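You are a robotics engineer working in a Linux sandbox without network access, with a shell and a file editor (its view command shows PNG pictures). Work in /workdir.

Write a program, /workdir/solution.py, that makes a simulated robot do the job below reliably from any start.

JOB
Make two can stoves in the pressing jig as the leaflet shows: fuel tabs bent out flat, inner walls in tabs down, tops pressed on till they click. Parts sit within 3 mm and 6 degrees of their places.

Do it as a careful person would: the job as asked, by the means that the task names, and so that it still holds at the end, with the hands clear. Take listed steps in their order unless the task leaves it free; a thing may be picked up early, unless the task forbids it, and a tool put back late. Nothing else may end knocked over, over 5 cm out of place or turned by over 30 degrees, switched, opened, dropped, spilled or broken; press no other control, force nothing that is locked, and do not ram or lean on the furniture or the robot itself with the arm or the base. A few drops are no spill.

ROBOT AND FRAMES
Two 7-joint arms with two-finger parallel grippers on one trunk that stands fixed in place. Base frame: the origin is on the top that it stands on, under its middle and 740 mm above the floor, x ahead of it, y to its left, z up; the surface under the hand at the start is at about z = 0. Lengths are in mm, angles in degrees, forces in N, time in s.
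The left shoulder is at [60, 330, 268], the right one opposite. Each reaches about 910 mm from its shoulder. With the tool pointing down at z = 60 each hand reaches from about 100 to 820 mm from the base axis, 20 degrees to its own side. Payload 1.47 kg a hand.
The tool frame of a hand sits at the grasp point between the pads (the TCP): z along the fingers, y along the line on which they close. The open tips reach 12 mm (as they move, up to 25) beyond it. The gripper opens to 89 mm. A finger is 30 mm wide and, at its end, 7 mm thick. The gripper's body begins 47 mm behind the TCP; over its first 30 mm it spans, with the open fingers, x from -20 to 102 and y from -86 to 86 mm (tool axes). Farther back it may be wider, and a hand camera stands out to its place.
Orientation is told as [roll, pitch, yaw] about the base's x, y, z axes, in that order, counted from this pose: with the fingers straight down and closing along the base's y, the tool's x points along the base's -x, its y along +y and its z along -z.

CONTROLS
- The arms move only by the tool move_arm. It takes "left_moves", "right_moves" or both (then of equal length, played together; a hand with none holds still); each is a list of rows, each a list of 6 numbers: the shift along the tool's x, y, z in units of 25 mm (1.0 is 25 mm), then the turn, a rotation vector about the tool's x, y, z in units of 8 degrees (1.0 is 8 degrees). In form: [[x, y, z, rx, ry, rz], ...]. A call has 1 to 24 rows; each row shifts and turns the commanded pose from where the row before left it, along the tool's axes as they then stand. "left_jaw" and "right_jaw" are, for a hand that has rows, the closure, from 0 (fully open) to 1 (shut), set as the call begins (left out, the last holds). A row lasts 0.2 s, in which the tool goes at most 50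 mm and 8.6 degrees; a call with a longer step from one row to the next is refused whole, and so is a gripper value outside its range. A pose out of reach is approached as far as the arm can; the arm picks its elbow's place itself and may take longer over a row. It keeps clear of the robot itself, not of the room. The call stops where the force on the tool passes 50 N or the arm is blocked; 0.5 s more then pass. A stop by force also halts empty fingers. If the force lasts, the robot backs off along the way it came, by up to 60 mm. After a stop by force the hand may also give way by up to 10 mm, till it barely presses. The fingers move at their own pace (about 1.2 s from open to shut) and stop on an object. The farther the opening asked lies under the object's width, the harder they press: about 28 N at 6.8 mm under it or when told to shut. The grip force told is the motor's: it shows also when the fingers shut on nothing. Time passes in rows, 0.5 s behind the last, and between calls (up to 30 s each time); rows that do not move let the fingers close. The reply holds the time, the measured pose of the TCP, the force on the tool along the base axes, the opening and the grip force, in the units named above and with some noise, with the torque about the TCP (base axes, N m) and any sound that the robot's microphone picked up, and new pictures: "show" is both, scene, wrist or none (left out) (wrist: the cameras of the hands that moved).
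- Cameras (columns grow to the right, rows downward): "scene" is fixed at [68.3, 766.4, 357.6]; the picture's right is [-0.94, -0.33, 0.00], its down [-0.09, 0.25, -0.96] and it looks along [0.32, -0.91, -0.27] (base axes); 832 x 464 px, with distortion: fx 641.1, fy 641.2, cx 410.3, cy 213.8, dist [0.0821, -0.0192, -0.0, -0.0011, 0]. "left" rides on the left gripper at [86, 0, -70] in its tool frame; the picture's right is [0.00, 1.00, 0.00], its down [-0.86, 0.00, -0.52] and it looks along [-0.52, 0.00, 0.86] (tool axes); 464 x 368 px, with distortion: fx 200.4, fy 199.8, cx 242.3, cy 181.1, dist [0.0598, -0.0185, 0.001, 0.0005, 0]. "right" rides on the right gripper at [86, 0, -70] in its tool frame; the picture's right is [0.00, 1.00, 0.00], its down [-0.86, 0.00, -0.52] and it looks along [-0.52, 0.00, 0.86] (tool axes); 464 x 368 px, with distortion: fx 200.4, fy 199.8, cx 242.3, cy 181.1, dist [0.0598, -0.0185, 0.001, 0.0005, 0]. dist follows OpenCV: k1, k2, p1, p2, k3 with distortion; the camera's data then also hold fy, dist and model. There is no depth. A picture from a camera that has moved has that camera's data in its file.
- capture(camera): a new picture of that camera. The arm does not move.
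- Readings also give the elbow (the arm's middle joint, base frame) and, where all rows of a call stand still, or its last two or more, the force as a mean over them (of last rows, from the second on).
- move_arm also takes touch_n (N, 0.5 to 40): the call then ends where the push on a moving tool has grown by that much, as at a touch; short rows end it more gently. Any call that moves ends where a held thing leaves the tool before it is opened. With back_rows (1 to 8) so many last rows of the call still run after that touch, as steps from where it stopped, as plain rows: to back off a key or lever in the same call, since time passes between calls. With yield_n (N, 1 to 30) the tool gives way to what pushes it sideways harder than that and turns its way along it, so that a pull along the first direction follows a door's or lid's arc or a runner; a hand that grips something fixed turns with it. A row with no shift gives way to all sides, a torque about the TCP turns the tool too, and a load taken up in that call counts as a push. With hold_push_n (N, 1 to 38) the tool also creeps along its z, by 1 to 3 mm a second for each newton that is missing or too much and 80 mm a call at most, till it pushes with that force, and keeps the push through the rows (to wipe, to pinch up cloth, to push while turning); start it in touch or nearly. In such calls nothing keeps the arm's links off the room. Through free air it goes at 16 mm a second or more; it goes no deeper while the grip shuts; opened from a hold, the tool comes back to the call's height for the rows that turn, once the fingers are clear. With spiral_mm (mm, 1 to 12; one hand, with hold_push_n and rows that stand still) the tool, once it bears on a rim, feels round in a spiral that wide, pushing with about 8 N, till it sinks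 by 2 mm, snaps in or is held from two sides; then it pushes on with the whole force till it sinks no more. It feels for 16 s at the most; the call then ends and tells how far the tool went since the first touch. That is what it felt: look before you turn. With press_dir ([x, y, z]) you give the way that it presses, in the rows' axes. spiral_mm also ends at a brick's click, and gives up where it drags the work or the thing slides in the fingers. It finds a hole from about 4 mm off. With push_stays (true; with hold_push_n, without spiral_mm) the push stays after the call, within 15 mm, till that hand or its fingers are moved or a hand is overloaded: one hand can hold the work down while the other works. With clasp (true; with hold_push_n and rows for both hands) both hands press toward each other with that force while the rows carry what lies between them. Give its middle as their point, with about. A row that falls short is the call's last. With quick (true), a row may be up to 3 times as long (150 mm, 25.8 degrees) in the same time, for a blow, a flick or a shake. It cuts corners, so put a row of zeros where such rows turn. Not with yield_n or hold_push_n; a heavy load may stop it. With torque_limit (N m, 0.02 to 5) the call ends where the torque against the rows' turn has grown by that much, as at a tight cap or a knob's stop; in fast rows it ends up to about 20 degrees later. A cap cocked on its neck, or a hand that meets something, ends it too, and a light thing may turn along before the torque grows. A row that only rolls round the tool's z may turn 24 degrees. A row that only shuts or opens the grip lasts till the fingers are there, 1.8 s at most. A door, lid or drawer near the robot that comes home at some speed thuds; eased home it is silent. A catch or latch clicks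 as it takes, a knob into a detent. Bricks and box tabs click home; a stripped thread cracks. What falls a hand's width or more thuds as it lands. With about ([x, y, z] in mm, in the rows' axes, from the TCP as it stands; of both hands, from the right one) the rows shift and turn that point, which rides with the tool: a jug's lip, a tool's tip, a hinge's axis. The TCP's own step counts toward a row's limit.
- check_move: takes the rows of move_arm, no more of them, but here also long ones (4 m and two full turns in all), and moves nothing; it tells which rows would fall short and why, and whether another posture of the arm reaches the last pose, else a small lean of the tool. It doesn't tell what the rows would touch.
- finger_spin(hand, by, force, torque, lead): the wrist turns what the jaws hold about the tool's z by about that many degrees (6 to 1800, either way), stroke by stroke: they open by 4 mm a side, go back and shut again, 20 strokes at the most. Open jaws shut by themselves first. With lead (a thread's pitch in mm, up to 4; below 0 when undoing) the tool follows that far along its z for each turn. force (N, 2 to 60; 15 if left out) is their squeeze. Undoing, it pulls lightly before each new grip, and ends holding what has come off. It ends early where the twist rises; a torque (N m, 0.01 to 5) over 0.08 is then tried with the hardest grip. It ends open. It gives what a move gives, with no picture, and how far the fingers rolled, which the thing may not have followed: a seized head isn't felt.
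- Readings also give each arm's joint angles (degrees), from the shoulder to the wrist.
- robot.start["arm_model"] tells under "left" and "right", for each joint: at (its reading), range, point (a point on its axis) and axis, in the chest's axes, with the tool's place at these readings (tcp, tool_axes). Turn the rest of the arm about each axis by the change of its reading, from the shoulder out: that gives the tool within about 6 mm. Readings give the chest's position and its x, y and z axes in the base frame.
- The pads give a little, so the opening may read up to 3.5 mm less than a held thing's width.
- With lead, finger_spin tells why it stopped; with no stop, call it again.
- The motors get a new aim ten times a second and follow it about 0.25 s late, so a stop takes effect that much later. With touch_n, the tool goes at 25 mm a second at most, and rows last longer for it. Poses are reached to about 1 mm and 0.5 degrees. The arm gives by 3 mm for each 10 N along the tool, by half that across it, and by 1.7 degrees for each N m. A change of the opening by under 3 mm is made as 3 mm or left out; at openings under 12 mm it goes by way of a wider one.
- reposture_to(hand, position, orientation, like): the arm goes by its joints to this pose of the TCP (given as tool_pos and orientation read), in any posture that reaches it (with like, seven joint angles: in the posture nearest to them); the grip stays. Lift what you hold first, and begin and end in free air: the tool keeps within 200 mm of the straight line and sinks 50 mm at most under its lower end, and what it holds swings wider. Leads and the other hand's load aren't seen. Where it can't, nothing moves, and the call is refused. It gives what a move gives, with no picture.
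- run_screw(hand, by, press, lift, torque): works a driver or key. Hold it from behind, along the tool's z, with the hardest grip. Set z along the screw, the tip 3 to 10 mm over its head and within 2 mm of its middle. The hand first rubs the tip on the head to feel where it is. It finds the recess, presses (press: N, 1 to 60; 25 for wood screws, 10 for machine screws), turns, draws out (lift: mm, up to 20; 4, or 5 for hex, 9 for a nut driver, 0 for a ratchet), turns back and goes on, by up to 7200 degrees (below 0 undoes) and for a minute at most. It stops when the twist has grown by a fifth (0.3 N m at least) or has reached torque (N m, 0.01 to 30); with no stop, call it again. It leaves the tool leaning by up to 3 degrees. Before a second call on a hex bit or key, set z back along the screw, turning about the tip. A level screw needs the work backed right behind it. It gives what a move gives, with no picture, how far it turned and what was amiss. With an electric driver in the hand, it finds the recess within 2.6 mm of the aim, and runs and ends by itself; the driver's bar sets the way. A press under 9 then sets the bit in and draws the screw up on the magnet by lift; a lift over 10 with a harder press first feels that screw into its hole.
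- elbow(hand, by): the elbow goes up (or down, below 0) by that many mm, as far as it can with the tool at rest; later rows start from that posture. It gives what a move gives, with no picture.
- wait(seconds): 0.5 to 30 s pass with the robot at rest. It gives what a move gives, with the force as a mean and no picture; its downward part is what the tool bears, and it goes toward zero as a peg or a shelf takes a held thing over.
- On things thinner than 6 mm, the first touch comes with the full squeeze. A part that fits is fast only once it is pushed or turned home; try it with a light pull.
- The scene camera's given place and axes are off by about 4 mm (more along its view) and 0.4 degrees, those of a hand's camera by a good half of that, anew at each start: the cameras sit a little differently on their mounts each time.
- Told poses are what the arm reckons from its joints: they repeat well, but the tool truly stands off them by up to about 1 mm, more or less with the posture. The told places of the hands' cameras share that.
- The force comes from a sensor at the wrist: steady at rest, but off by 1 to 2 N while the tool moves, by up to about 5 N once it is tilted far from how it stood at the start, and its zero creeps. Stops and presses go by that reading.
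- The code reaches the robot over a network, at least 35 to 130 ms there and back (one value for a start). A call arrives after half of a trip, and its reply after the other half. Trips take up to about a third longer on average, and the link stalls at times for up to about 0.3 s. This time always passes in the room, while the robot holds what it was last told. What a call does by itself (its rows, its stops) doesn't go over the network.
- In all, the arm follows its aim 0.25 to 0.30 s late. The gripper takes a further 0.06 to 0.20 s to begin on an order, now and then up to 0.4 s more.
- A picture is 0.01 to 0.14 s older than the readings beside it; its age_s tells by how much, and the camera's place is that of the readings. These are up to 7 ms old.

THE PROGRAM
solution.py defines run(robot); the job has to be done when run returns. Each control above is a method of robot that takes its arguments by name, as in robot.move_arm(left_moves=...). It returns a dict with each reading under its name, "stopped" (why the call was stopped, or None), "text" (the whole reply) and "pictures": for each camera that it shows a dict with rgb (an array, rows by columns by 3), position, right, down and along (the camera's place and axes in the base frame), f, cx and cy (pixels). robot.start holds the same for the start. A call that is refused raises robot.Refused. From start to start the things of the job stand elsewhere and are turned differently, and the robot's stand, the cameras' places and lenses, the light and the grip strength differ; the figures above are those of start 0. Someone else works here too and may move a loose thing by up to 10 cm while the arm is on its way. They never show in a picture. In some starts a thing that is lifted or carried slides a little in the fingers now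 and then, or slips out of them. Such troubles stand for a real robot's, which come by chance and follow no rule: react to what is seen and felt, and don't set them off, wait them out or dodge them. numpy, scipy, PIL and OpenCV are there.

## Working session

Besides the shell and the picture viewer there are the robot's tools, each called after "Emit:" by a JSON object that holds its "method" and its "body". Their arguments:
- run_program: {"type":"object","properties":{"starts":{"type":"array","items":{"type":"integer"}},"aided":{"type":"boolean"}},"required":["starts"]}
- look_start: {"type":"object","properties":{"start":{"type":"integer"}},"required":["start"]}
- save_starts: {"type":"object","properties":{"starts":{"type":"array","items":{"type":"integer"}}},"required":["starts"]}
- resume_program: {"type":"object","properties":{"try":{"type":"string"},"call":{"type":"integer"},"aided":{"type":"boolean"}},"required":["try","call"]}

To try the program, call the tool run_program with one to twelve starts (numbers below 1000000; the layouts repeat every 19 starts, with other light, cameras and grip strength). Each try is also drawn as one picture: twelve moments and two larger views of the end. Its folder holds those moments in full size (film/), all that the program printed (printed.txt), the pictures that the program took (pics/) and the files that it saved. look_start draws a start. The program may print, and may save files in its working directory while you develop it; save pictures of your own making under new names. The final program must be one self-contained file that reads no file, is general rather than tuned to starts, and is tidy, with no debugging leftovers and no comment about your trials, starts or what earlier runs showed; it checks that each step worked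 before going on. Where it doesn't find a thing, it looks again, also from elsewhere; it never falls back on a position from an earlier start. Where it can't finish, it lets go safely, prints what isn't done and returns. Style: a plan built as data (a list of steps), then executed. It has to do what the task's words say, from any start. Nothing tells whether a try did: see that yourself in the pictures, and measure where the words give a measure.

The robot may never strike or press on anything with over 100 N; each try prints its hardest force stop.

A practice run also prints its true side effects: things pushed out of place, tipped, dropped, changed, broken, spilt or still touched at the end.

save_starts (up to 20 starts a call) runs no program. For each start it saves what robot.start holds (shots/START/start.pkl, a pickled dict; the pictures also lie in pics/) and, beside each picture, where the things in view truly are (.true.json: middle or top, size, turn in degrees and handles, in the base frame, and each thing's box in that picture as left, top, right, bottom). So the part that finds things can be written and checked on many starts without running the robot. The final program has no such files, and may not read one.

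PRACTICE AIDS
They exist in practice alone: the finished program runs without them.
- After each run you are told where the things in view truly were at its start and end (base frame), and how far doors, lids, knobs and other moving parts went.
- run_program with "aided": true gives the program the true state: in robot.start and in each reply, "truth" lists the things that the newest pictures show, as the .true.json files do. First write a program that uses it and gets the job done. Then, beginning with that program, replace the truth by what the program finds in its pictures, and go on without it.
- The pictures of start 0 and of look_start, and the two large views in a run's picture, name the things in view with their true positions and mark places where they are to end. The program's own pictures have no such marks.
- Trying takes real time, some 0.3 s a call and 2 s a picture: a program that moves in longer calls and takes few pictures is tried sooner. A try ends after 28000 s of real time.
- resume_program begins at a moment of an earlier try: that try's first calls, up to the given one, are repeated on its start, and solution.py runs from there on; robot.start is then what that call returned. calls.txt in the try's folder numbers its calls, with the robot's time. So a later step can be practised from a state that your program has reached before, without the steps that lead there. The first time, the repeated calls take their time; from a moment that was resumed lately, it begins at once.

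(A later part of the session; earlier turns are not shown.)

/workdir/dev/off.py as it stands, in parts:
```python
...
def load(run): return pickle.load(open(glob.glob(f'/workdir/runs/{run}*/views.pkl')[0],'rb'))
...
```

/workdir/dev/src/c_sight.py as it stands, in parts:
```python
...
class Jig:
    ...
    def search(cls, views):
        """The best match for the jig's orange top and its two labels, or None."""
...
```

```bash
cd /workdir/dev; cat rep.sh; ls /workdir/runs | tail -12; sed -n '/TROUBLE/,$p' /workdir/runs/029_start12/log.txt | grep -v nudge | cut -c1-230 | tail -60
```

```text
#!/bin/bash
# short report of runs matching $1
for d in /workdir/runs/$1*; do echo "## $(basename $d)"; grep -E "TROUBLE|REFUSED|STOP|SLID|HEARD|Traceback|Error|END|SURVEY|measure False|pressed" $d/log.txt | cut -c1-${2:-170}; done
026_start12
026_start13
026_start16
026_start2
026_start5
027_start1
028_start1
028_start4
029_start0
029_start12
029_start4
029_start5
[870] SLID [-3.   0.  -1.3] 0.0deg yellow wall at [258.2  50.2  91. ] tilt 151.9 | err [1.2 0.2 1. ] true tilt 152 az err -7 tabs [25.0, 25.0, 24.8]
[870] jig True 1 left shift [ 0.8 -0. ] err [1.9 0.6] yaw -0.25 
[874] rim 3.3
[905] over -0.0
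[913] rim -0.6
[936] press_tab over -2.3 rim -0.6 depth 6.6
[943] rim -1.0
[948] pic with yellow wall at [399.7 256.6  51.9] tilt 179.8 | err [ 1.7  0.6 -1.1] true tilt 176 az err -6 tabs [25.0, 25.0, 84.0]
[948]   refit 1 found 0.88 yellow wall at [398.9 255.7  53.9] tilt 176.2 | err [ 0.9 -0.3  0.9] true tilt 176 az err -6 tabs [25.0, 25.0, 84.0]
[948] SLID [-0.8  0.  -2.3] 0.0deg yellow wall at [399.  256.8  54.2] tilt 179.8 | err [1.  0.8 1.2] true tilt 176 az err -6 tabs [25.0, 25.0, 84.0]
[951] held over [399.7 256.6  32.4] last seen [399.0, 256.0, 32.0]
[969]   refit 3 found 0.64 yellow wall at [400.  256.8  26.8] tilt 179.3 | err [ 1.   0.8 -0.2] true tilt 180 az err -6 tabs [25.0, 25.0, 84.0]
[969] measure True yellow wall at [399.9 256.9  26.8] tilt 180.0 | err [ 0.9  0.9 -0.2] true tilt 180 az err 0 tabs [25.0, 25.0, 84.0] [[0.5, 0.45, 0.63], [0.92, 0.59, 0.58], [1.09, 0.62, 0.74]]
[969] ===== bend tab 2 of the yellow wall flat 1224.3
[973]   refit 1 found 0.74 yellow wall at [400.  257.3  26.9] tilt 179.9 | err [ 1.   1.3 -0.1] true tilt 180 az err 0 tabs [25.0, 25.0, 84.0]
[976] hold left yellow wall 42.4 rpy [ 0.  -0.  50.8] [-0.  -0.  17.1] [  12.2   -0.8   -0.2  154.     0.3   26.8 -117.4]
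[981] pic with yellow wall at [259.7  47.2  89.9] tilt 152.2 | err [ 1.7  0.2 -0.1] true tilt 152 az err -6 tabs [25.0, 25.0, 84.0]
[981]   refit 1 found 0.76 yellow wall at [258.7  47.6  89.9] tilt 152.1 | err [ 0.7  0.6 -0.1] true tilt 152 az err -6 tabs [25.0, 25.0, 84.0]
[981] jig True 1 left shift [ 0.9 -0.7] err [1.8 0.8] yaw -0.19 
[988] rim 1.3
[999] over -0.1
[1007] rim -0.6
[1025] press_tab over -2.4 rim -0.6 depth 6.6
[1031] rim -1.1
[1036] pic with yellow wall at [399.9 255.7  51.9] tilt 179.9 | err [ 0.9  0.7 -1.1] true tilt 179 az err -1 tabs [25.0, 84.2, 84.0]
[1036]   refit 1 found 0.77 yellow wall at [399.7 255.9  53.2] tilt 178.6 | err [0.7 0.9 0.2] true tilt 179 az err -1 tabs [25.0, 84.2, 84.0]
[1037] held over [400.4 255.7  31.8] last seen [400.0, 255.0, 33.0]
[1057]   refit 3 found 0.64 yellow wall at [400.8 255.8  26.5] tilt 178.7 | err [ 0.8  0.8 -0.5] true tilt 180 az err -1 tabs [25.0, 84.2, 84.0]
[1057] measure True yellow wall at [400.6 255.5  26.7] tilt 180.0 | err [ 0.6  0.5 -0.3] true tilt 180 az err -1 tabs [25.0, 84.2, 84.0] [[0.55, 0.48, 0.58], [1.29, 1.19, 0.6], [1.47, 1.34, 0.56]]
[1057] ===== bend tab 3 of the yellow wall flat 1327.6
[1061]   refit 1 found 0.77 yellow wall at [399.7 255.   26.8] tilt 179.9 | err [-0.3 -0.  -0.2] true tilt 180 az err -1 tabs [25.0, 84.2, 84.0]
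[1064] hold left yellow wall 42.4 rpy [ -0.   -0.  149.8] [ 0.1  0.  17.1] [ 13.5  -0.5  -1.2 153.7  -0.1  27.  -17.9]
[1069] pic with yellow wall at [419.5  45.8  90.2] tilt 152.0 | err [ 0.5 -0.2  0.2] true tilt 152 az err 6 tabs [25.0, 84.2, 84.0]
[1069]   refit 1 found 0.56 yellow wall at [419.7  46.1  91.5] tilt 152.3 | err [0.7 0.1 1.5] true tilt 152 az err 6 tabs [25.0, 84.2, 84.0]
[1069] jig True 1 left shift [-1.  -0.1] err [-0.2  0.8] yaw -0.10 
[1074] rim 1.9
[1094] over 0.1
[1102] rim -0.5
[1126] press_tab over -2.1 rim -0.5 depth 6.0
[1132] rim -0.7
[1137] pic with yellow wall at [399.  255.3  51.9] tilt 180.0 | err [ 1.   0.3 -0.1] true tilt 179 az err 0 tabs [89.4, 84.2, 84.0]
[1137]   refit 1 found 0.84 yellow wall at [398.7 255.   52.8] tilt 179.4 | err [0.7 0.  0.8] true tilt 179 az err 0 tabs [89.4, 84.2, 84.0]
[1138] held over [399.3 255.5  31.9] last seen [398.0, 255.0, 33.0]
[1157]   refit 3 found 0.64 yellow wall at [398.8 256.5  26.6] tilt 178.6 | err [ 0.8  0.5 -0.4] true tilt 180 az err 0 tabs [89.4, 84.2, 84.0]
[1157] measure True yellow wall at [398.8 256.4  26.7] tilt 180.0 | err [ 0.8  0.4 -0.3] true tilt 180 az err 0 tabs [89.4, 84.2, 84.0] [[0.59, 0.49, 0.63], [1.29, 1.23, 1.43], [1.53, 1.35, 1.49]]
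[1157] ===== put the green wall into its bottom 1446.7
[1171] measure False green wall at [ 393.1 -165.2   26.3] tilt 180.0 | err [-33.9  -2.2  -0.7] true tilt 180 az err 47 tabs [89.3, 89.2, 87.8] 
[1171] SURVEY
[1187] STOP reposture_to stopped (right hand): the arm was blocked (hand on something outside); the commanded pose is now the measured one [88.9, 88.9]
[1187] TROUBLE the right arm was stopped on its way
[1187] ===== put the green wall into its bottom 1483.3
[1187] SURVEY
[1202] STOP reposture_to stopped (right hand): the arm was blocked (hand on something outside); the commanded pose is now the measured one [88.9, 88.9]
[1202] TROUBLE the right arm was stopped on its way
[1202] ===== put the green wall into its bottom 1500.4
[1202] SURVEY
[1217] TROUBLE the right arm was stopped on its way
[1217] ===== put the green wall into its bottom 1516.3
[1217] SURVEY
[1232] TROUBLE the right arm was stopped on its way
```

```bash
cd /workdir/runs/029_start12; ls; sed -n 1170,1240p calls.txt | cut -c1-330
```

```text
calls.txt
film
film.png
log.txt
pics
printed.txt
solution.py
views.pkl
1170 1466.3 s move_arm
1171 1466.3 s capture
1172 1467.3 s move_arm
1173 1469.4 s reposture_to
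1174 1470.5 s reposture_to
1175 1471.6 s move_arm
1176 1471.7 s capture
1177 1473.1 s reposture_to
1178 1474.3 s move_arm
1179 1474.3 s capture
1180 1475.8 s reposture_to
1181 1477.0 s move_arm
1182 1477.0 s capture
1183 1478.7 s reposture_to
1184 1479.9 s move_arm
1185 1479.9 s capture
1186 1481.9 s reposture_to
1187 1483.3 s reposture_to
1188 1484.4 s reposture_to
1189 1485.5 s reposture_to
1190 1486.7 s move_arm
1191 1486.7 s capture
1192 1488.8 s reposture_to
1193 1490.7 s move_arm
1194 1490.8 s capture
1195 1492.3 s reposture_to
1196 1493.4 s move_arm
1197 1493.5 s capture
1198 1495.0 s reposture_to
1199 1496.2 s move_arm
1200 1496.2 s capture
1201 1498.9 s reposture_to
1202 1500.4 s reposture_to
1203 1501.5 s reposture_to
1204 1502.6 s reposture_to
1205 1504.5 s move_arm
1206 1504.6 s capture
1207 1505.9 s reposture_to
1208 1507.1 s move_arm
1209 1507.1 s capture
1210 1508.6 s reposture_to
1211 1509.8 s move_arm
1212 1509.8 s capture
1213 1511.4 s reposture_to
1214 1512.5 s move_arm
1215 1512.6 s capture
1216 1515.2 s reposture_to
1217 1516.3 s reposture_to
1218 1517.4 s reposture_to
1219 1518.5 s reposture_to
1220 1519.7 s move_arm
1221 1519.7 s capture
1222 1521.8 s reposture_to
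1223 1523.7 s move_arm
1224 1523.8 s capture
1225 1525.2 s reposture_to
1226 1526.4 s move_arm
1227 1526.4 s capture
1228 1528.2 s reposture_to
1229 1529.3 s move_arm
1230 1529.3 s capture
1231 1531.2 s reposture_to
1232 1532.3 s reposture_to
1233 1533.5 s reposture_to
```

View /workdir/runs/029_start12/film.png

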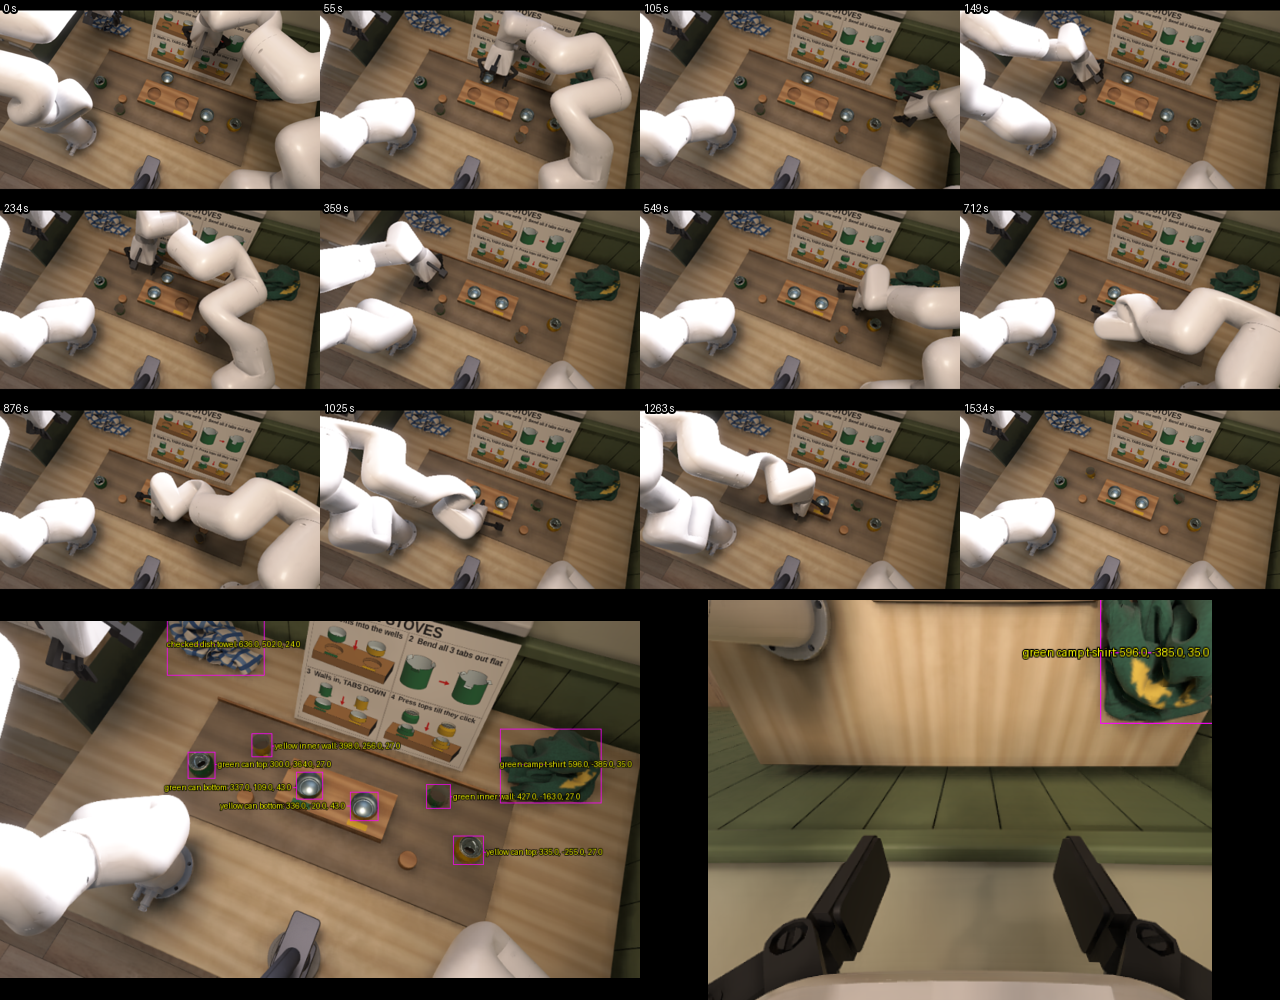

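```bash
cd /workdir/runs/029_start12; ls film pics | head -40; ls pics | tail -30; cat printed.txt | cut -c1-300 | head -40; tail -30 log.txt | cut -c1-200
```

```text
film:
00_0s.png
01_55s.png
02_105s.png
03_149s.png
04_234s.png
05_359s.png
06_549s.png
07_712s.png
08_876s.png
09_1025s.png
10_1263s.png
11_1534s.png

pics:
000_left.json
000_left.png
000_right.json
000_right.png
000_scene.json
000_scene.png
005_left.json
005_left.png
008_left.json
008_left.png
012_left.json
012_left.png
015_left.json
015_left.png
020_right.json
020_right.png
023_right.json
023_right.png
027_right.json
027_right.png
030_right.json
030_right.png
034_right.json
034_right.png
039_right.json
794_right.json
794_right.png
798_right.json
798_right.png
802_right.json
802_right.png
822_left.json
822_left.png
834_left.json
834_left.png
838_left.json
838_left.png
842_left.json
842_left.png
846_left.json
846_left.png
854_left.json
854_left.png
897_left.json
897_left.png
911_left.json
911_left.png
915_left.json
915_left.png
919_left.json
919_left.png
923_left.json
923_left.png
932_left.json
932_left.png
Trouble at 'bend tab 2 of the green wall flat': the jig's top did not meet the tab
Trouble at 'bend tab 1 of the yellow wall flat': the jig's top did not meet the tab
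Trouble at 'put the green wall into its bottom': the right arm was stopped on its way
Trouble at 'put the green wall into its bottom': the right arm was stopped on its way
Trouble at 'put the green wall into its bottom': the right arm was stopped on its way
Trouble at 'put the green wall into its bottom': the right arm was stopped on its way
Not done: put the green wall into its bottom; put the yellow wall into its bottom; put the green top on; press the green top till it clicks; put the yellow top on; press the yellow top till it clicks
Traceback (most recent call last):
  File "solution.py", line 1540, in <lambda>
    if owner is None: old=globals()[name]; globals()[name]=lambda *a,**k:f(old,*a,**k)
                                                                         ~^^^^^^^^^^^^
  File "solution.py", line 1616, in _
    finally: pickle.dump(DEV['views'],open('views.pkl','wb')); L('END',time.process_time(),time.time()-T0)
             ~~~~~~~~~~~^^^^^^^^^^^^^^^^^^^^^^^^^^^^^^^^^^^^^
_pickle.PicklingError: Can't pickle <class '<run_path>.Arm'>: import of module '<run_path>' failed
[1126] press_tab over -2.1 rim -0.5 depth 6.0
[1129]    nudge [ 0.   0.  -1.2] at [409.1  45.8  76. ] F [ 0.  -0.1  0.1] M [-110.  -70.    0.] [409.   45.8  58.9]
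[1130]    nudge [ 0.  -0.  -1.2] at [408.9  45.7  74.7] F [-0.   0.1 -0.3] M [-160.  -30.   10.] [408.8  45.7  57.6]
[1131]    nudge [-0.   0.  -1.2] at [409.1  45.8  73.4] F [-0.2 -0.1  1.1] M [-110.  -70.    0.] [409.   45.8  56.3]
[1132]    nudge [-0.  -0.  -1.2] at [409.2  45.8  73.4] F [-0.4  0.2  2.8] M [-120.  -40.  -10.] [409.1  45.8  56.3]
[1132] rim -0.7
[1137] pic with yellow wall at [399.  255.3  51.9] tilt 180.0 | err [ 1.   0.3 -0.1] true tilt 179 az err 0 tabs [89.4, 84.2, 84.0]
[1137]   refit 1 found 0.84 yellow wall at [398.7 255.   52.8] tilt 179.4 | err [0.7 0.  0.8] true tilt 179 az err 0 tabs [89.4, 84.2, 84.0]
[1138] held over [399.3 255.5  31.9] last seen [398.0, 255.0, 33.0]
[1139]    nudge [ 0.   0.  -1.5] at [399.2 255.5  48.4] F [-0.2 -0.  -0.2] M [-140. -110.   10.] [399.2 255.5  31.3]
[1140]    nudge [-0.  -0.  -1.5] at [399.  255.5  46. ] F [ 0.   0.1 -0.2] M [-170.  -60.    0.] [399.  255.5  28.9]
[1141]    nudge [ 0.   0.  -1.5] at [399.  255.4  45.2] F [-0.1 -0.1 -0.3] M [-160.  -70.   10.] [399.  255.4  28.1]
[1142]    nudge [-0.  -0.  -1.5] at [399.6 255.3  43.5] F [-0.4 -0.   2.1] M [-130.  -80.    0.] [399.7 255.3  26.4]
[1157]   refit 3 found 0.64 yellow wall at [398.8 256.5  26.6] tilt 178.6 | err [ 0.8  0.5 -0.4] true tilt 180 az err 0 tabs [89.4, 84.2, 84.0]
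[1157] measure True yellow wall at [398.8 256.4  26.7] tilt 180.0 | err [ 0.8  0.4 -0.3] true tilt 180 az err 0 tabs [89.4, 84.2, 84.0] [[0.59, 0.49, 0.63], [1.29, 1.23, 1.43], [1.53, 1.35, 1.49]]
[1157] ===== put the green wall into its bottom 1446.7
[1171] measure False green wall at [ 393.1 -165.2   26.3] tilt 180.0 | err [-33.9  -2.2  -0.7] true tilt 180 az err 47 tabs [89.3, 89.2, 87.8] 
[1171] SURVEY
[1187] STOP reposture_to stopped (right hand): the arm was blocked (hand on something outside); the commanded pose is now the measured one [88.9, 88.9]
[1187] TROUBLE the right arm was stopped on its way
[1187] ===== put the green wall into its bottom 1483.3
[1187] SURVEY
[1202] STOP reposture_to stopped (right hand): the arm was blocked (hand on something outside); the commanded pose is now the measured one [88.9, 88.9]
[1202] TROUBLE the right arm was stopped on its way
[1202] ===== put the green wall into its bottom 1500.4
[1202] SURVEY
[1217] TROUBLE the right arm was stopped on its way
[1217] ===== put the green wall into its bottom 1516.3
[1217] SURVEY
[1232] TROUBLE the right arm was stopped on its way
```

```bash
cd /workdir/dev; cat mont.py; ls /workdir/shots | tr '\n' ' '; python3 - <<'E'
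import json,glob
for s in range(19):
    try:
        j=json.load(open(f'/workdir/shots/{s}/pics/000_scene.json'))
        print(s,[round(v) for v in j['position']],[round(v,2) for v in j['along']])
    except Exception as e: print(s,e)
E
```

```text
import sys,pickle,numpy as np
from PIL import Image,ImageDraw
# usage: mont.py out cols scale crop(x0,y0,x1,y1|-) files...
out,cols,sc,crop=sys.argv[1],int(sys.argv[2]),float(sys.argv[3]),sys.argv[4]
ims=[]
for f in sys.argv[5:]:
    im=Image.fromarray(pickle.load(open(f,'rb'))['pic']['rgb']) if f.endswith('pkl') else Image.open(f).convert('RGB')
    if crop!='-': im=im.crop(tuple(map(int,crop.split(','))))
    im=im.resize((int(im.width*sc),int(im.height*sc)),Image.BICUBIC); ImageDraw.Draw(im).text((3,3),f.split('/')[-1],fill=(0,255,255)); ims.append(im)
W=max(i.width for i in ims);H=max(i.height for i in ims)
M=Image.new('RGB',(W*cols,H*((len(ims)+cols-1)//cols)))
for i,im in enumerate(ims): M.paste(im,((i%cols)*W,(i//cols)*H))
M.save(out)
0 1 10 11 12 13 14 15 16 17 18 2 3 4 5 6 7 8 9 0 [68, 766, 358] [0.32, -0.91, -0.27]
1 [12, 931, 607] [0.3, -0.86, -0.4]
2 [49, 388, 902] [0.27, -0.52, -0.81]
3 [-45, 406, 848] [0.41, -0.42, -0.81]
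4 [-95, 7, 788] [0.47, 0.05, -0.88]
5 [-70, 430, 856] [0.38, -0.41, -0.83]
6 [-120, 259, 881] [0.4, -0.31, -0.86]
7 [-168, 508, 730] [0.52, -0.59, -0.62]
8 [100, -70, 1021] [0.23, 0.16, -0.96]
9 [-21, 202, 1288] [0.22, -0.2, -0.95]
10 [-99, -13, 786] [0.43, -0.09, -0.9]
11 [-12, 535, 791] [0.34, -0.57, -0.74]
12 [-24, -70, 963] [0.37, 0.15, -0.92]
13 [-36, 34, 985] [0.37, -0.05, -0.93]
14 [-96, -2, 787] [0.45, -0.02, -0.89]
15 [26, 206, 989] [0.31, -0.2, -0.93]
16 [-82, 251, 879] [0.45, -0.4, -0.8]
17 [89, 615, 616] [0.33, -0.73, -0.6]
18 [31, -120, 964] [0.35, 0.22, -0.91]
```

```bash
cd /workdir/shots; python3 - <<'E'
from PIL import Image,ImageDraw
import json,numpy as np,cv2
# scene pictures with lines y=+-600 on z=0 drawn
ims=[]
for s in range(19):
    j=json.load(open(f'{s}/pics/000_scene.json')); im=np.array(Image.open(f'{s}/pics/000_scene.png').convert('RGB'))
    A=np.array([j['right'],j['down'],j['along']]); P=np.array(j['position'])
    def pr(p):
        l=(np.array(p,float)-P)@A.T
        return (j['cx']+j['f']*l[0]/l[2], j['cy']+j['f']*l[1]/l[2]) if l[2]>50 else None
    for y in (-600,600):
        for x in range(-100,800,20):
            u=pr((x,y,0))
            if u and abs(u[0])<2000 and abs(u[1])<2000: cv2.circle(im,(int(u[0]),int(u[1])),2,(255,0,0),-1)
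    im=Image.fromarray(im).resize((480,268)); ImageDraw.Draw(im).text((3,3),str(s),fill=(0,255,255)); ims.append(im)
M=Image.new('RGB',(480*4,268*5))
for i,im in enumerate(ims): M.paste(im,(i%4*480,i//4*268))
M.save('/tmp/m.png')
E
```

```text
(no output)
```

View /tmp/m.png

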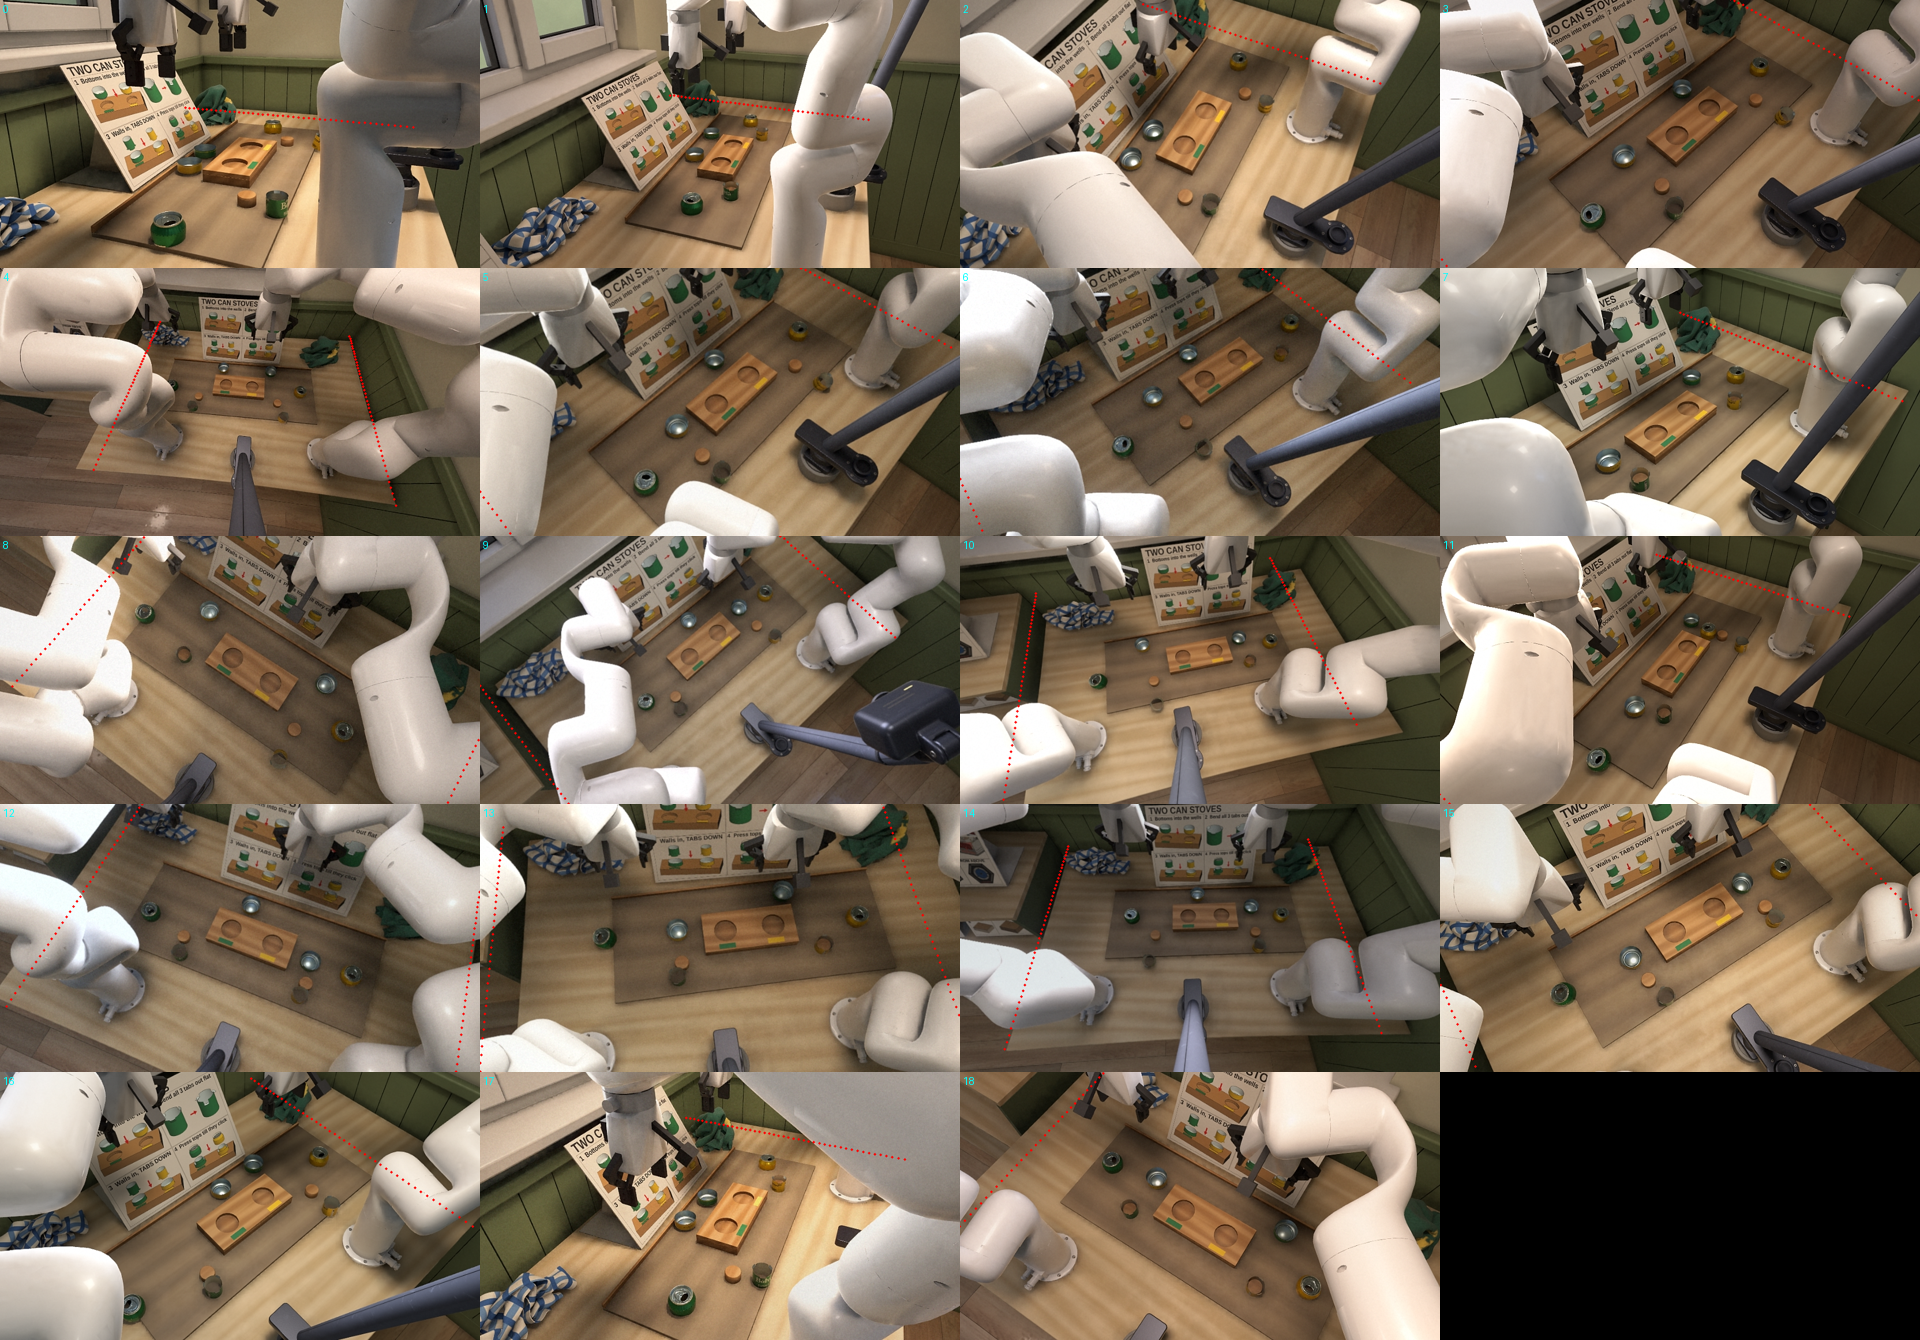

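```bash
cd /workdir/runs/029_start12/pics; python3 - <<'E'
import json,glob
for f in sorted(glob.glob('0[0-6]*_right.json'))[:12]:
    j=json.load(open(f)); print(f,[round(v) for v in j['position']],[round(v,2) for v in j['along']])
E
python3 /workdir/dev/mont.py /tmp/m.png 2 1.6 - 020_right.png 023_right.png 027_right.png 030_right.png
```

```text
000_right.json [406, -25, 326] [0.52, -0.0, -0.86]
020_right.json [379, -400, 340] [0.0, -0.27, -0.96]
023_right.json [290, -280, 340] [0.0, -0.28, -0.96]
027_right.json [400, -150, 340] [-0.0, -0.28, -0.96]
030_right.json [280, -19, 340] [-0.0, -0.28, -0.96]
034_right.json [341, 16, 222] [-0.03, 0.15, -0.99]
039_right.json [330, 73, 222] [0.03, -0.15, -0.99]
044_right.json [308, 34, 222] [0.15, 0.06, -0.99]
049_right.json [365, 44, 221] [-0.15, 0.0, -0.99]
```

View /tmp/m.png

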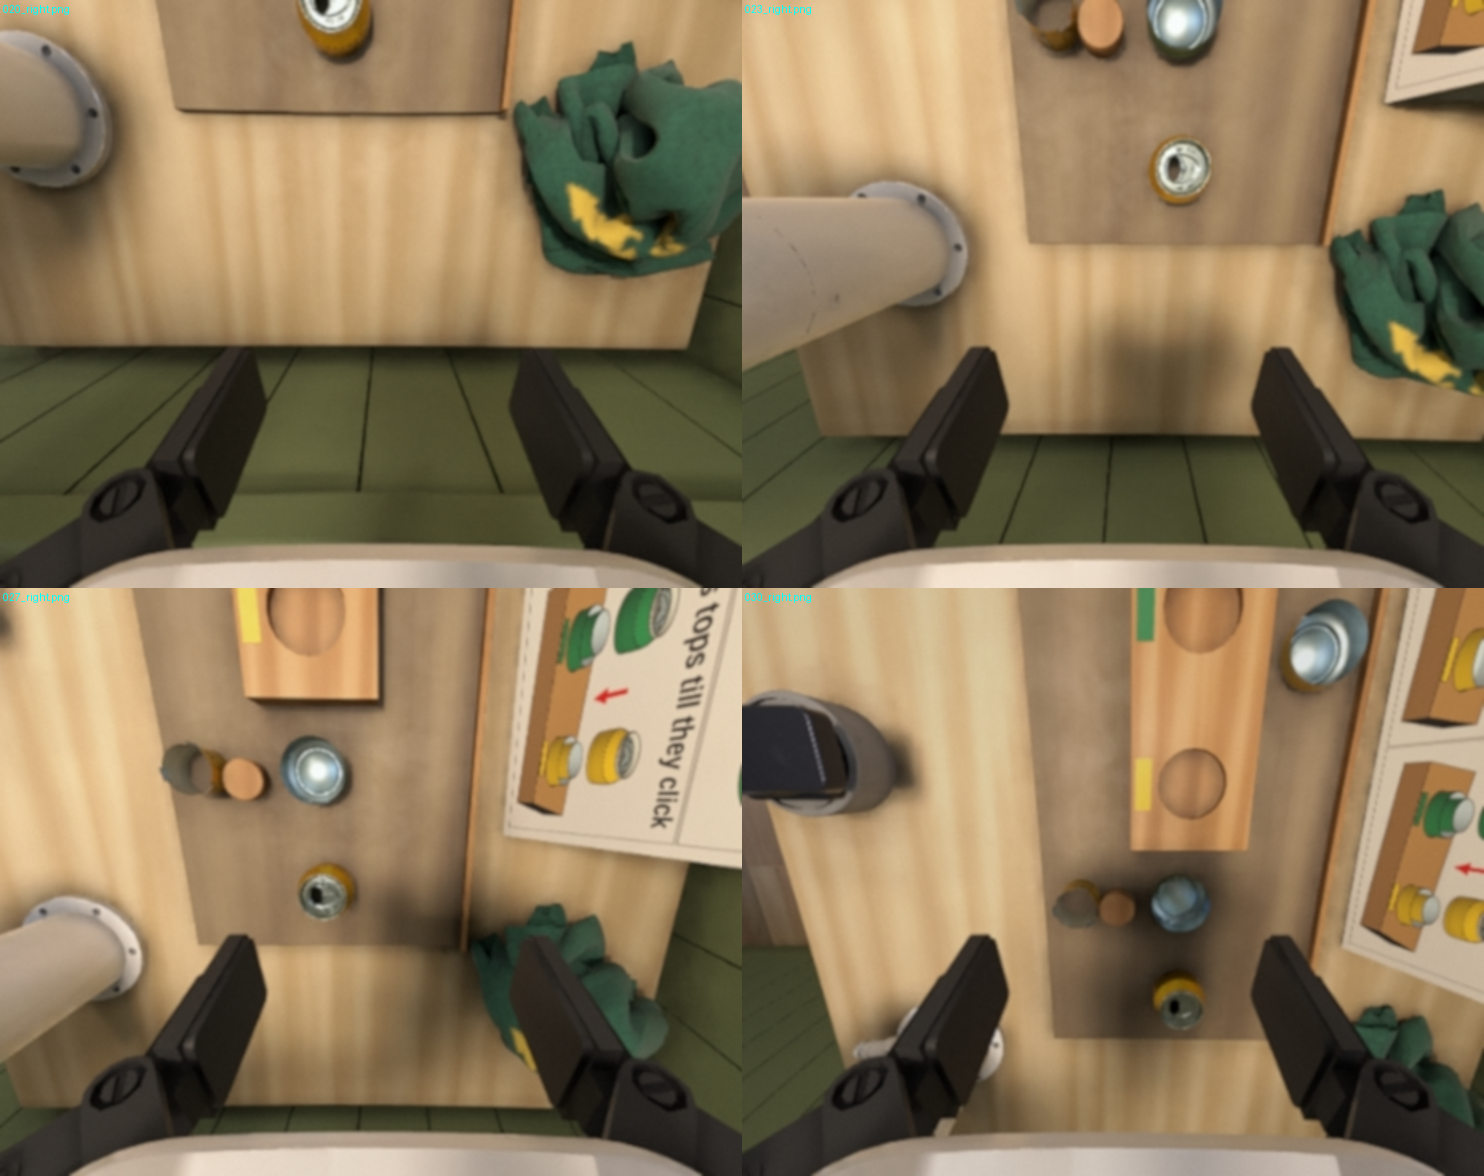

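```bash
cd /workdir/dev
cat > ramp.py <<'E'
import re,sys,glob,numpy as np
# summary of every tab attempt
for f in sorted(glob.glob(f'/workdir/runs/{sys.argv[1]}*/log.txt')):
    L=open(f).read().split('\n'); print('##',f)
    idx=[i for i,l in enumerate(L) if re.search(r'\] (over -?\d)',l)]
    for i in idx:
        j=i-1
        while 'nudge' in L[j]: j-=1
        k=j
        while 'pic with' not in L[k]: k-=1
        m=re.search(r'at \[(.*?)\].*err \[(.*?)\].*az err (\S+) tabs (.*)',L[k])
        end=next((n for n in range(i,len(L)) if 'pic with' in L[n] or 'TROUBLE' in L[n]),i)
        nxt=next((n for n in range(i,len(L)) if 'pic with' in L[n]),i)
        jig=next(L[n] for n in range(k,len(L)) if '] jig' in L[n])
        print(L[i].split()[0],'pos',m[1],'err',m[2],'az',m[3],'jigerr',re.search(r'err \[(.*?)\]',jig)[1],'|',L[j].split('] ')[1],'n',i-j-1,L[i].split('] ')[1],'|',' ; '.join(l.split('] ',1)[1].replace('press_tab ','')[:36] for l in L[i+1:end+1] if re.search(r'\] (rim|press_tab|TROUBLE)',l)),'|',re.search(r'tabs (.*)',L[nxt])[1] if 'tabs' in L[nxt] else '')
E
python3 ramp.py 029 | sed 's/  */ /g' | cut -c1-260
```

```text
## /workdir/runs/029_start0/log.txt
[381] pos 255.9 -56. 90.1 err -0.1 -0. 0.1 az -5 jigerr 0. -0.5 | rim 1.2 n 21 over -0.2 | rim -0.7 ; over -2.5 rim -0.7 depth 6.2 ; rim -0.9 | [25.0, 89.1, 25.0]
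[477] pos 255.6 -55.1 90. err 0.6 -0.1 0. az -1 jigerr -0.2 -1. | rim 1.0 n 17 over 0.7 | rim -0.6 ; over -1.6 rim -0.6 depth 6.2 ; rim -0.9 | [89.0, 89.1, 25.0]
[577] pos 256.6 -54.6 89.9 err 0.6 1.4 -0.1 az 4 jigerr -0.3 -0.6 | rim 1.6 n 18 over -0.0 | rim -0.2 ; TROUBLE the jig's top did not meet t | [89.0, 89.1, 24.7]
[660] pos 257.2 -54.1 89.1 err 0.2 -0.1 -0.9 az 4 jigerr 0. -0.5 | rim 1.1 n 14 over 0.9 | rim -0.6 ; over -1.4 rim -0.6 depth 6.2 ; rim -0.5 | [89.0, 89.1, 86.4]
[812] pos 417.7 -54.9 89.5 err 0.7 1.1 0.5 az -1 jigerr 0.2 -0.5 | rim 2.6 n 20 over 0.4 | rim -0.1 ; over -1.6 rim -0.1 depth 6.0 ; rim -0.2 | [25.0, 85.2, 25.0]
[905] pos 258.8 -52.6 89.9 err 0.8 1.4 -0.1 az 2 jigerr 0.7 1.2 | rim 1.5 n 15 over 0.9 | rim -0.5 ; over -1.4 rim -0.5 depth 5.9 ; rim -0.4 | [89.2, 85.2, 25.0]
[1001] pos 256.2 -52. 89.9 err 1.2 0. -0.1 az 6 jigerr 0.5 0.9 | rim 0.8 n 15 over 0.2 | rim -0.5 ; over -2.0 rim -0.5 depth 5.8 ; rim -0.6 | [89.2, 85.2, 89.5]
## /workdir/runs/029_start12/log.txt
[374] pos 415.8 45.6 90.2 err -1.2 -2.4 -2.8 az 6 jigerr 0.8 0.9 | rim 1.5 n 20 over 0.7 | rim -0.6 ; over -1.6 rim -0.6 depth 6.2 ; rim -0.8 | [89.3, 25.0, 25.0]
[482] pos 256.8 45.5 89.8 err 0.8 0.5 -0.2 az -4 jigerr -0.3 0.9 | rim 1.6 n 22 over -0.3 | rim -0.9 ; TROUBLE the jig's top did not meet t | [89.3, 25.0, 24.8]
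[570] pos 254.5 46.5 90.1 err 2.5 -1.5 -3.9 az -5 jigerr 0.1 1.1 | rim 1.3 n 17 over 1.4 | rim -0.6 ; over -0.9 rim -0.6 depth 6.1 ; rim -0.4 | [89.3, 25.0, 88.3]
[665] pos 254.3 46.9 89.9 err 0.3 -0.1 -0.1 az 2 jigerr -0.8 0.8 | rim 1.4 n 13 over 0.8 | rim -0.5 ; over -1.5 rim -0.5 depth 6.0 ; rim -0.6 | [89.3, 89.2, 87.8]
[811] pos 255.8 46.8 89.2 err 1.8 -0.2 0.2 az -4 jigerr 2.1 0.6 | rim 1.9 n 11 over -0.2 | rim -0.4 ; TROUBLE the jig's top did not meet t | [25.0, 25.0, 24.8]
[905] pos 258.8 47.2 89.9 err 1.8 -2.8 -0.1 az -7 jigerr 1.9 0.6 | rim 3.3 n 30 over -0.0 | rim -0.6 ; over -2.3 rim -0.6 depth 6.6 ; rim -1.0 | [25.0, 25.0, 84.0]
[999] pos 259.7 47.2 89.9 err 1.7 0.2 -0.1 az -6 jigerr 1.8 0.8 | rim 1.3 n 10 over -0.1 | rim -0.6 ; over -2.4 rim -0.6 depth 6.6 ; rim -1.1 | [25.0, 84.2, 84.0]
[1094] pos 419.5 45.8 90.2 err 0.5 -0.2 0.2 az 6 jigerr -0.2 0.8 | rim 1.9 n 19 over 0.1 | rim -0.5 ; over -2.1 rim -0.5 depth 6.0 ; rim -0.7 | [89.4, 84.2, 84.0]
## /workdir/runs/029_start4/log.txt
[416] pos 256.7 45.6 89.5 err 0.7 -0.4 -0.5 az -2 jigerr -0.1 0.3 | rim 1.0 n 15 over 0.0 | rim -0.8 ; over -2.4 rim -0.8 depth 5.8 ; rim -0.7 | [25.0, 89.3, 25.0]
[516] pos 255.4 45.7 89.6 err 0.4 -0.3 -0.4 az 1 jigerr -0.1 -0.1 | rim 1.4 n 19 over 0.8 | rim -0.3 ; over -1.3 rim -0.3 depth 6.4 ; rim -0.6 | [89.0, 89.3, 25.0]
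[615] pos 256.3 45.7 89.6 err 0.3 -0.3 -0.4 az 2 jigerr 0.1 0.1 | rim 1.2 n 15 over 0.2 | rim -0.5 ; TROUBLE the jig's top did not meet t | [89.0, 89.3, 25.0]
[693] pos 257.6 46.5 89.9 err 0.6 0.5 -0.1 az -0 jigerr 0.1 0.5 | rim 1.4 n 13 over -0.2 | rim -0.4 ; TROUBLE the jig's top did not meet t | [89.0, 89.3, 24.8]
[772] pos 259.9 46.9 89.5 err -0.1 0.9 -0.5 az 1 jigerr 0.1 -0.2 | rim 1.6 n 17 over 1.2 | rim -0.4 ; over -0.9 rim -0.4 depth 6.3 ; rim -0.6 | [89.0, 89.3, 84.7]
[929] pos 260.7 47.5 89.8 err 0.7 -0.5 -0.2 az -0 jigerr 0.2 -0. | rim 1.8 n 20 over 0.3 | rim -0.6 ; over -2.0 rim -0.6 depth 6.1 ; rim -0.6 | [25.0, 25.0, 89.2]
[1031] pos 261.2 47.9 89.5 err 0.2 -0.1 -0.5 az -0 jigerr -0. 0.4 | rim 1.0 n 17 over -0.7 | rim -0.7 ; TROUBLE the jig's top did not meet t | [25.0, 24.8, 89.2]
[1109] pos 263.1 46.4 89.9 err 0.1 -0.6 -0.1 az -4 jigerr -0.1 0. | rim 0.8 n 12 over -0.2 | rim -0.6 ; TROUBLE the jig's top did not meet t | [25.0, 24.6, 89.2]
[1187] pos 264.3 46.5 90.2 err 0.3 0.5 0.2 az -7 jigerr -0.6 -0.2 | rim 1.4 n 13 over 1.3 | rim -0.5 ; over -1.0 rim -0.5 depth 6.1 ; rim -0.2 | [25.0, 84.8, 89.2]
[1282] pos 424.5 45.4 89.5 err -0.5 -0.6 -0.5 az 5 jigerr -0.3 -0.5 | rim 1.2 n 15 over 1.7 | rim -1.0 ; over -0.7 rim -1.0 depth 6.0 ; rim -0.8 | [85.1, 84.8, 89.2]
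## /workdir/runs/029_start5/log.txt
[389] pos 363.5 -5. 89.8 err -0.5 1. -0.2 az 3 jigerr 0.1 0.4 | rim 1.2 n 13 over 1.1 | rim -0.4 ; over -1.1 rim -0.4 depth 6.0 ; rim -0.3 | [89.4, 25.0, 25.0]
[489] pos 365. -4.3 90.3 err -0. 0.7 0.3 az -5 jigerr 0.7 0.2 | rim 1.4 n 18 over 1.4 | rim -0.2 ; over -0.7 rim -0.2 depth 6.6 ; rim -0.7 | [89.4, 25.0, 89.3]
[582] pos 363. -5.1 89.9 err -0. -0.1 -0.1 az -4 jigerr 1.3 0.2 | rim 0.7 n 13 over 1.7 | rim -0.4 ; over -0.4 rim -0.4 depth 6.4 ; rim -1.1 | [89.4, 89.7, 89.3]
[735] pos 361.7 -4.7 89.5 err -0.3 0.3 -0.5 az 0 jigerr 0.6 -0.4 | rim 1.0 n 8 over 1.9 | rim -0.3 ; over -0.3 rim -0.3 depth 6.3 ; rim -0.5 | [25.0, 25.0, 85.2]
[835] pos 358.7 -5.6 89.9 err -0.3 0.4 -0.1 az -8 jigerr 0.6 0.3 | rim 1.2 n 19 over 0.9 | rim -0.9 ; over -1.5 rim -0.9 depth 5.7 ; rim -0.7 | [25.0, 89.6, 85.2]
[931] pos 357.2 -4.3 90. err 0.2 0.7 0. az 8 jigerr 1.2 -0.1 | rim 1.0 n 7 over 2.2 | rim -0.7 ; over -0.1 rim -0.7 depth 6.0 ; rim -0.7 | [86.0, 89.6, 85.2]
```

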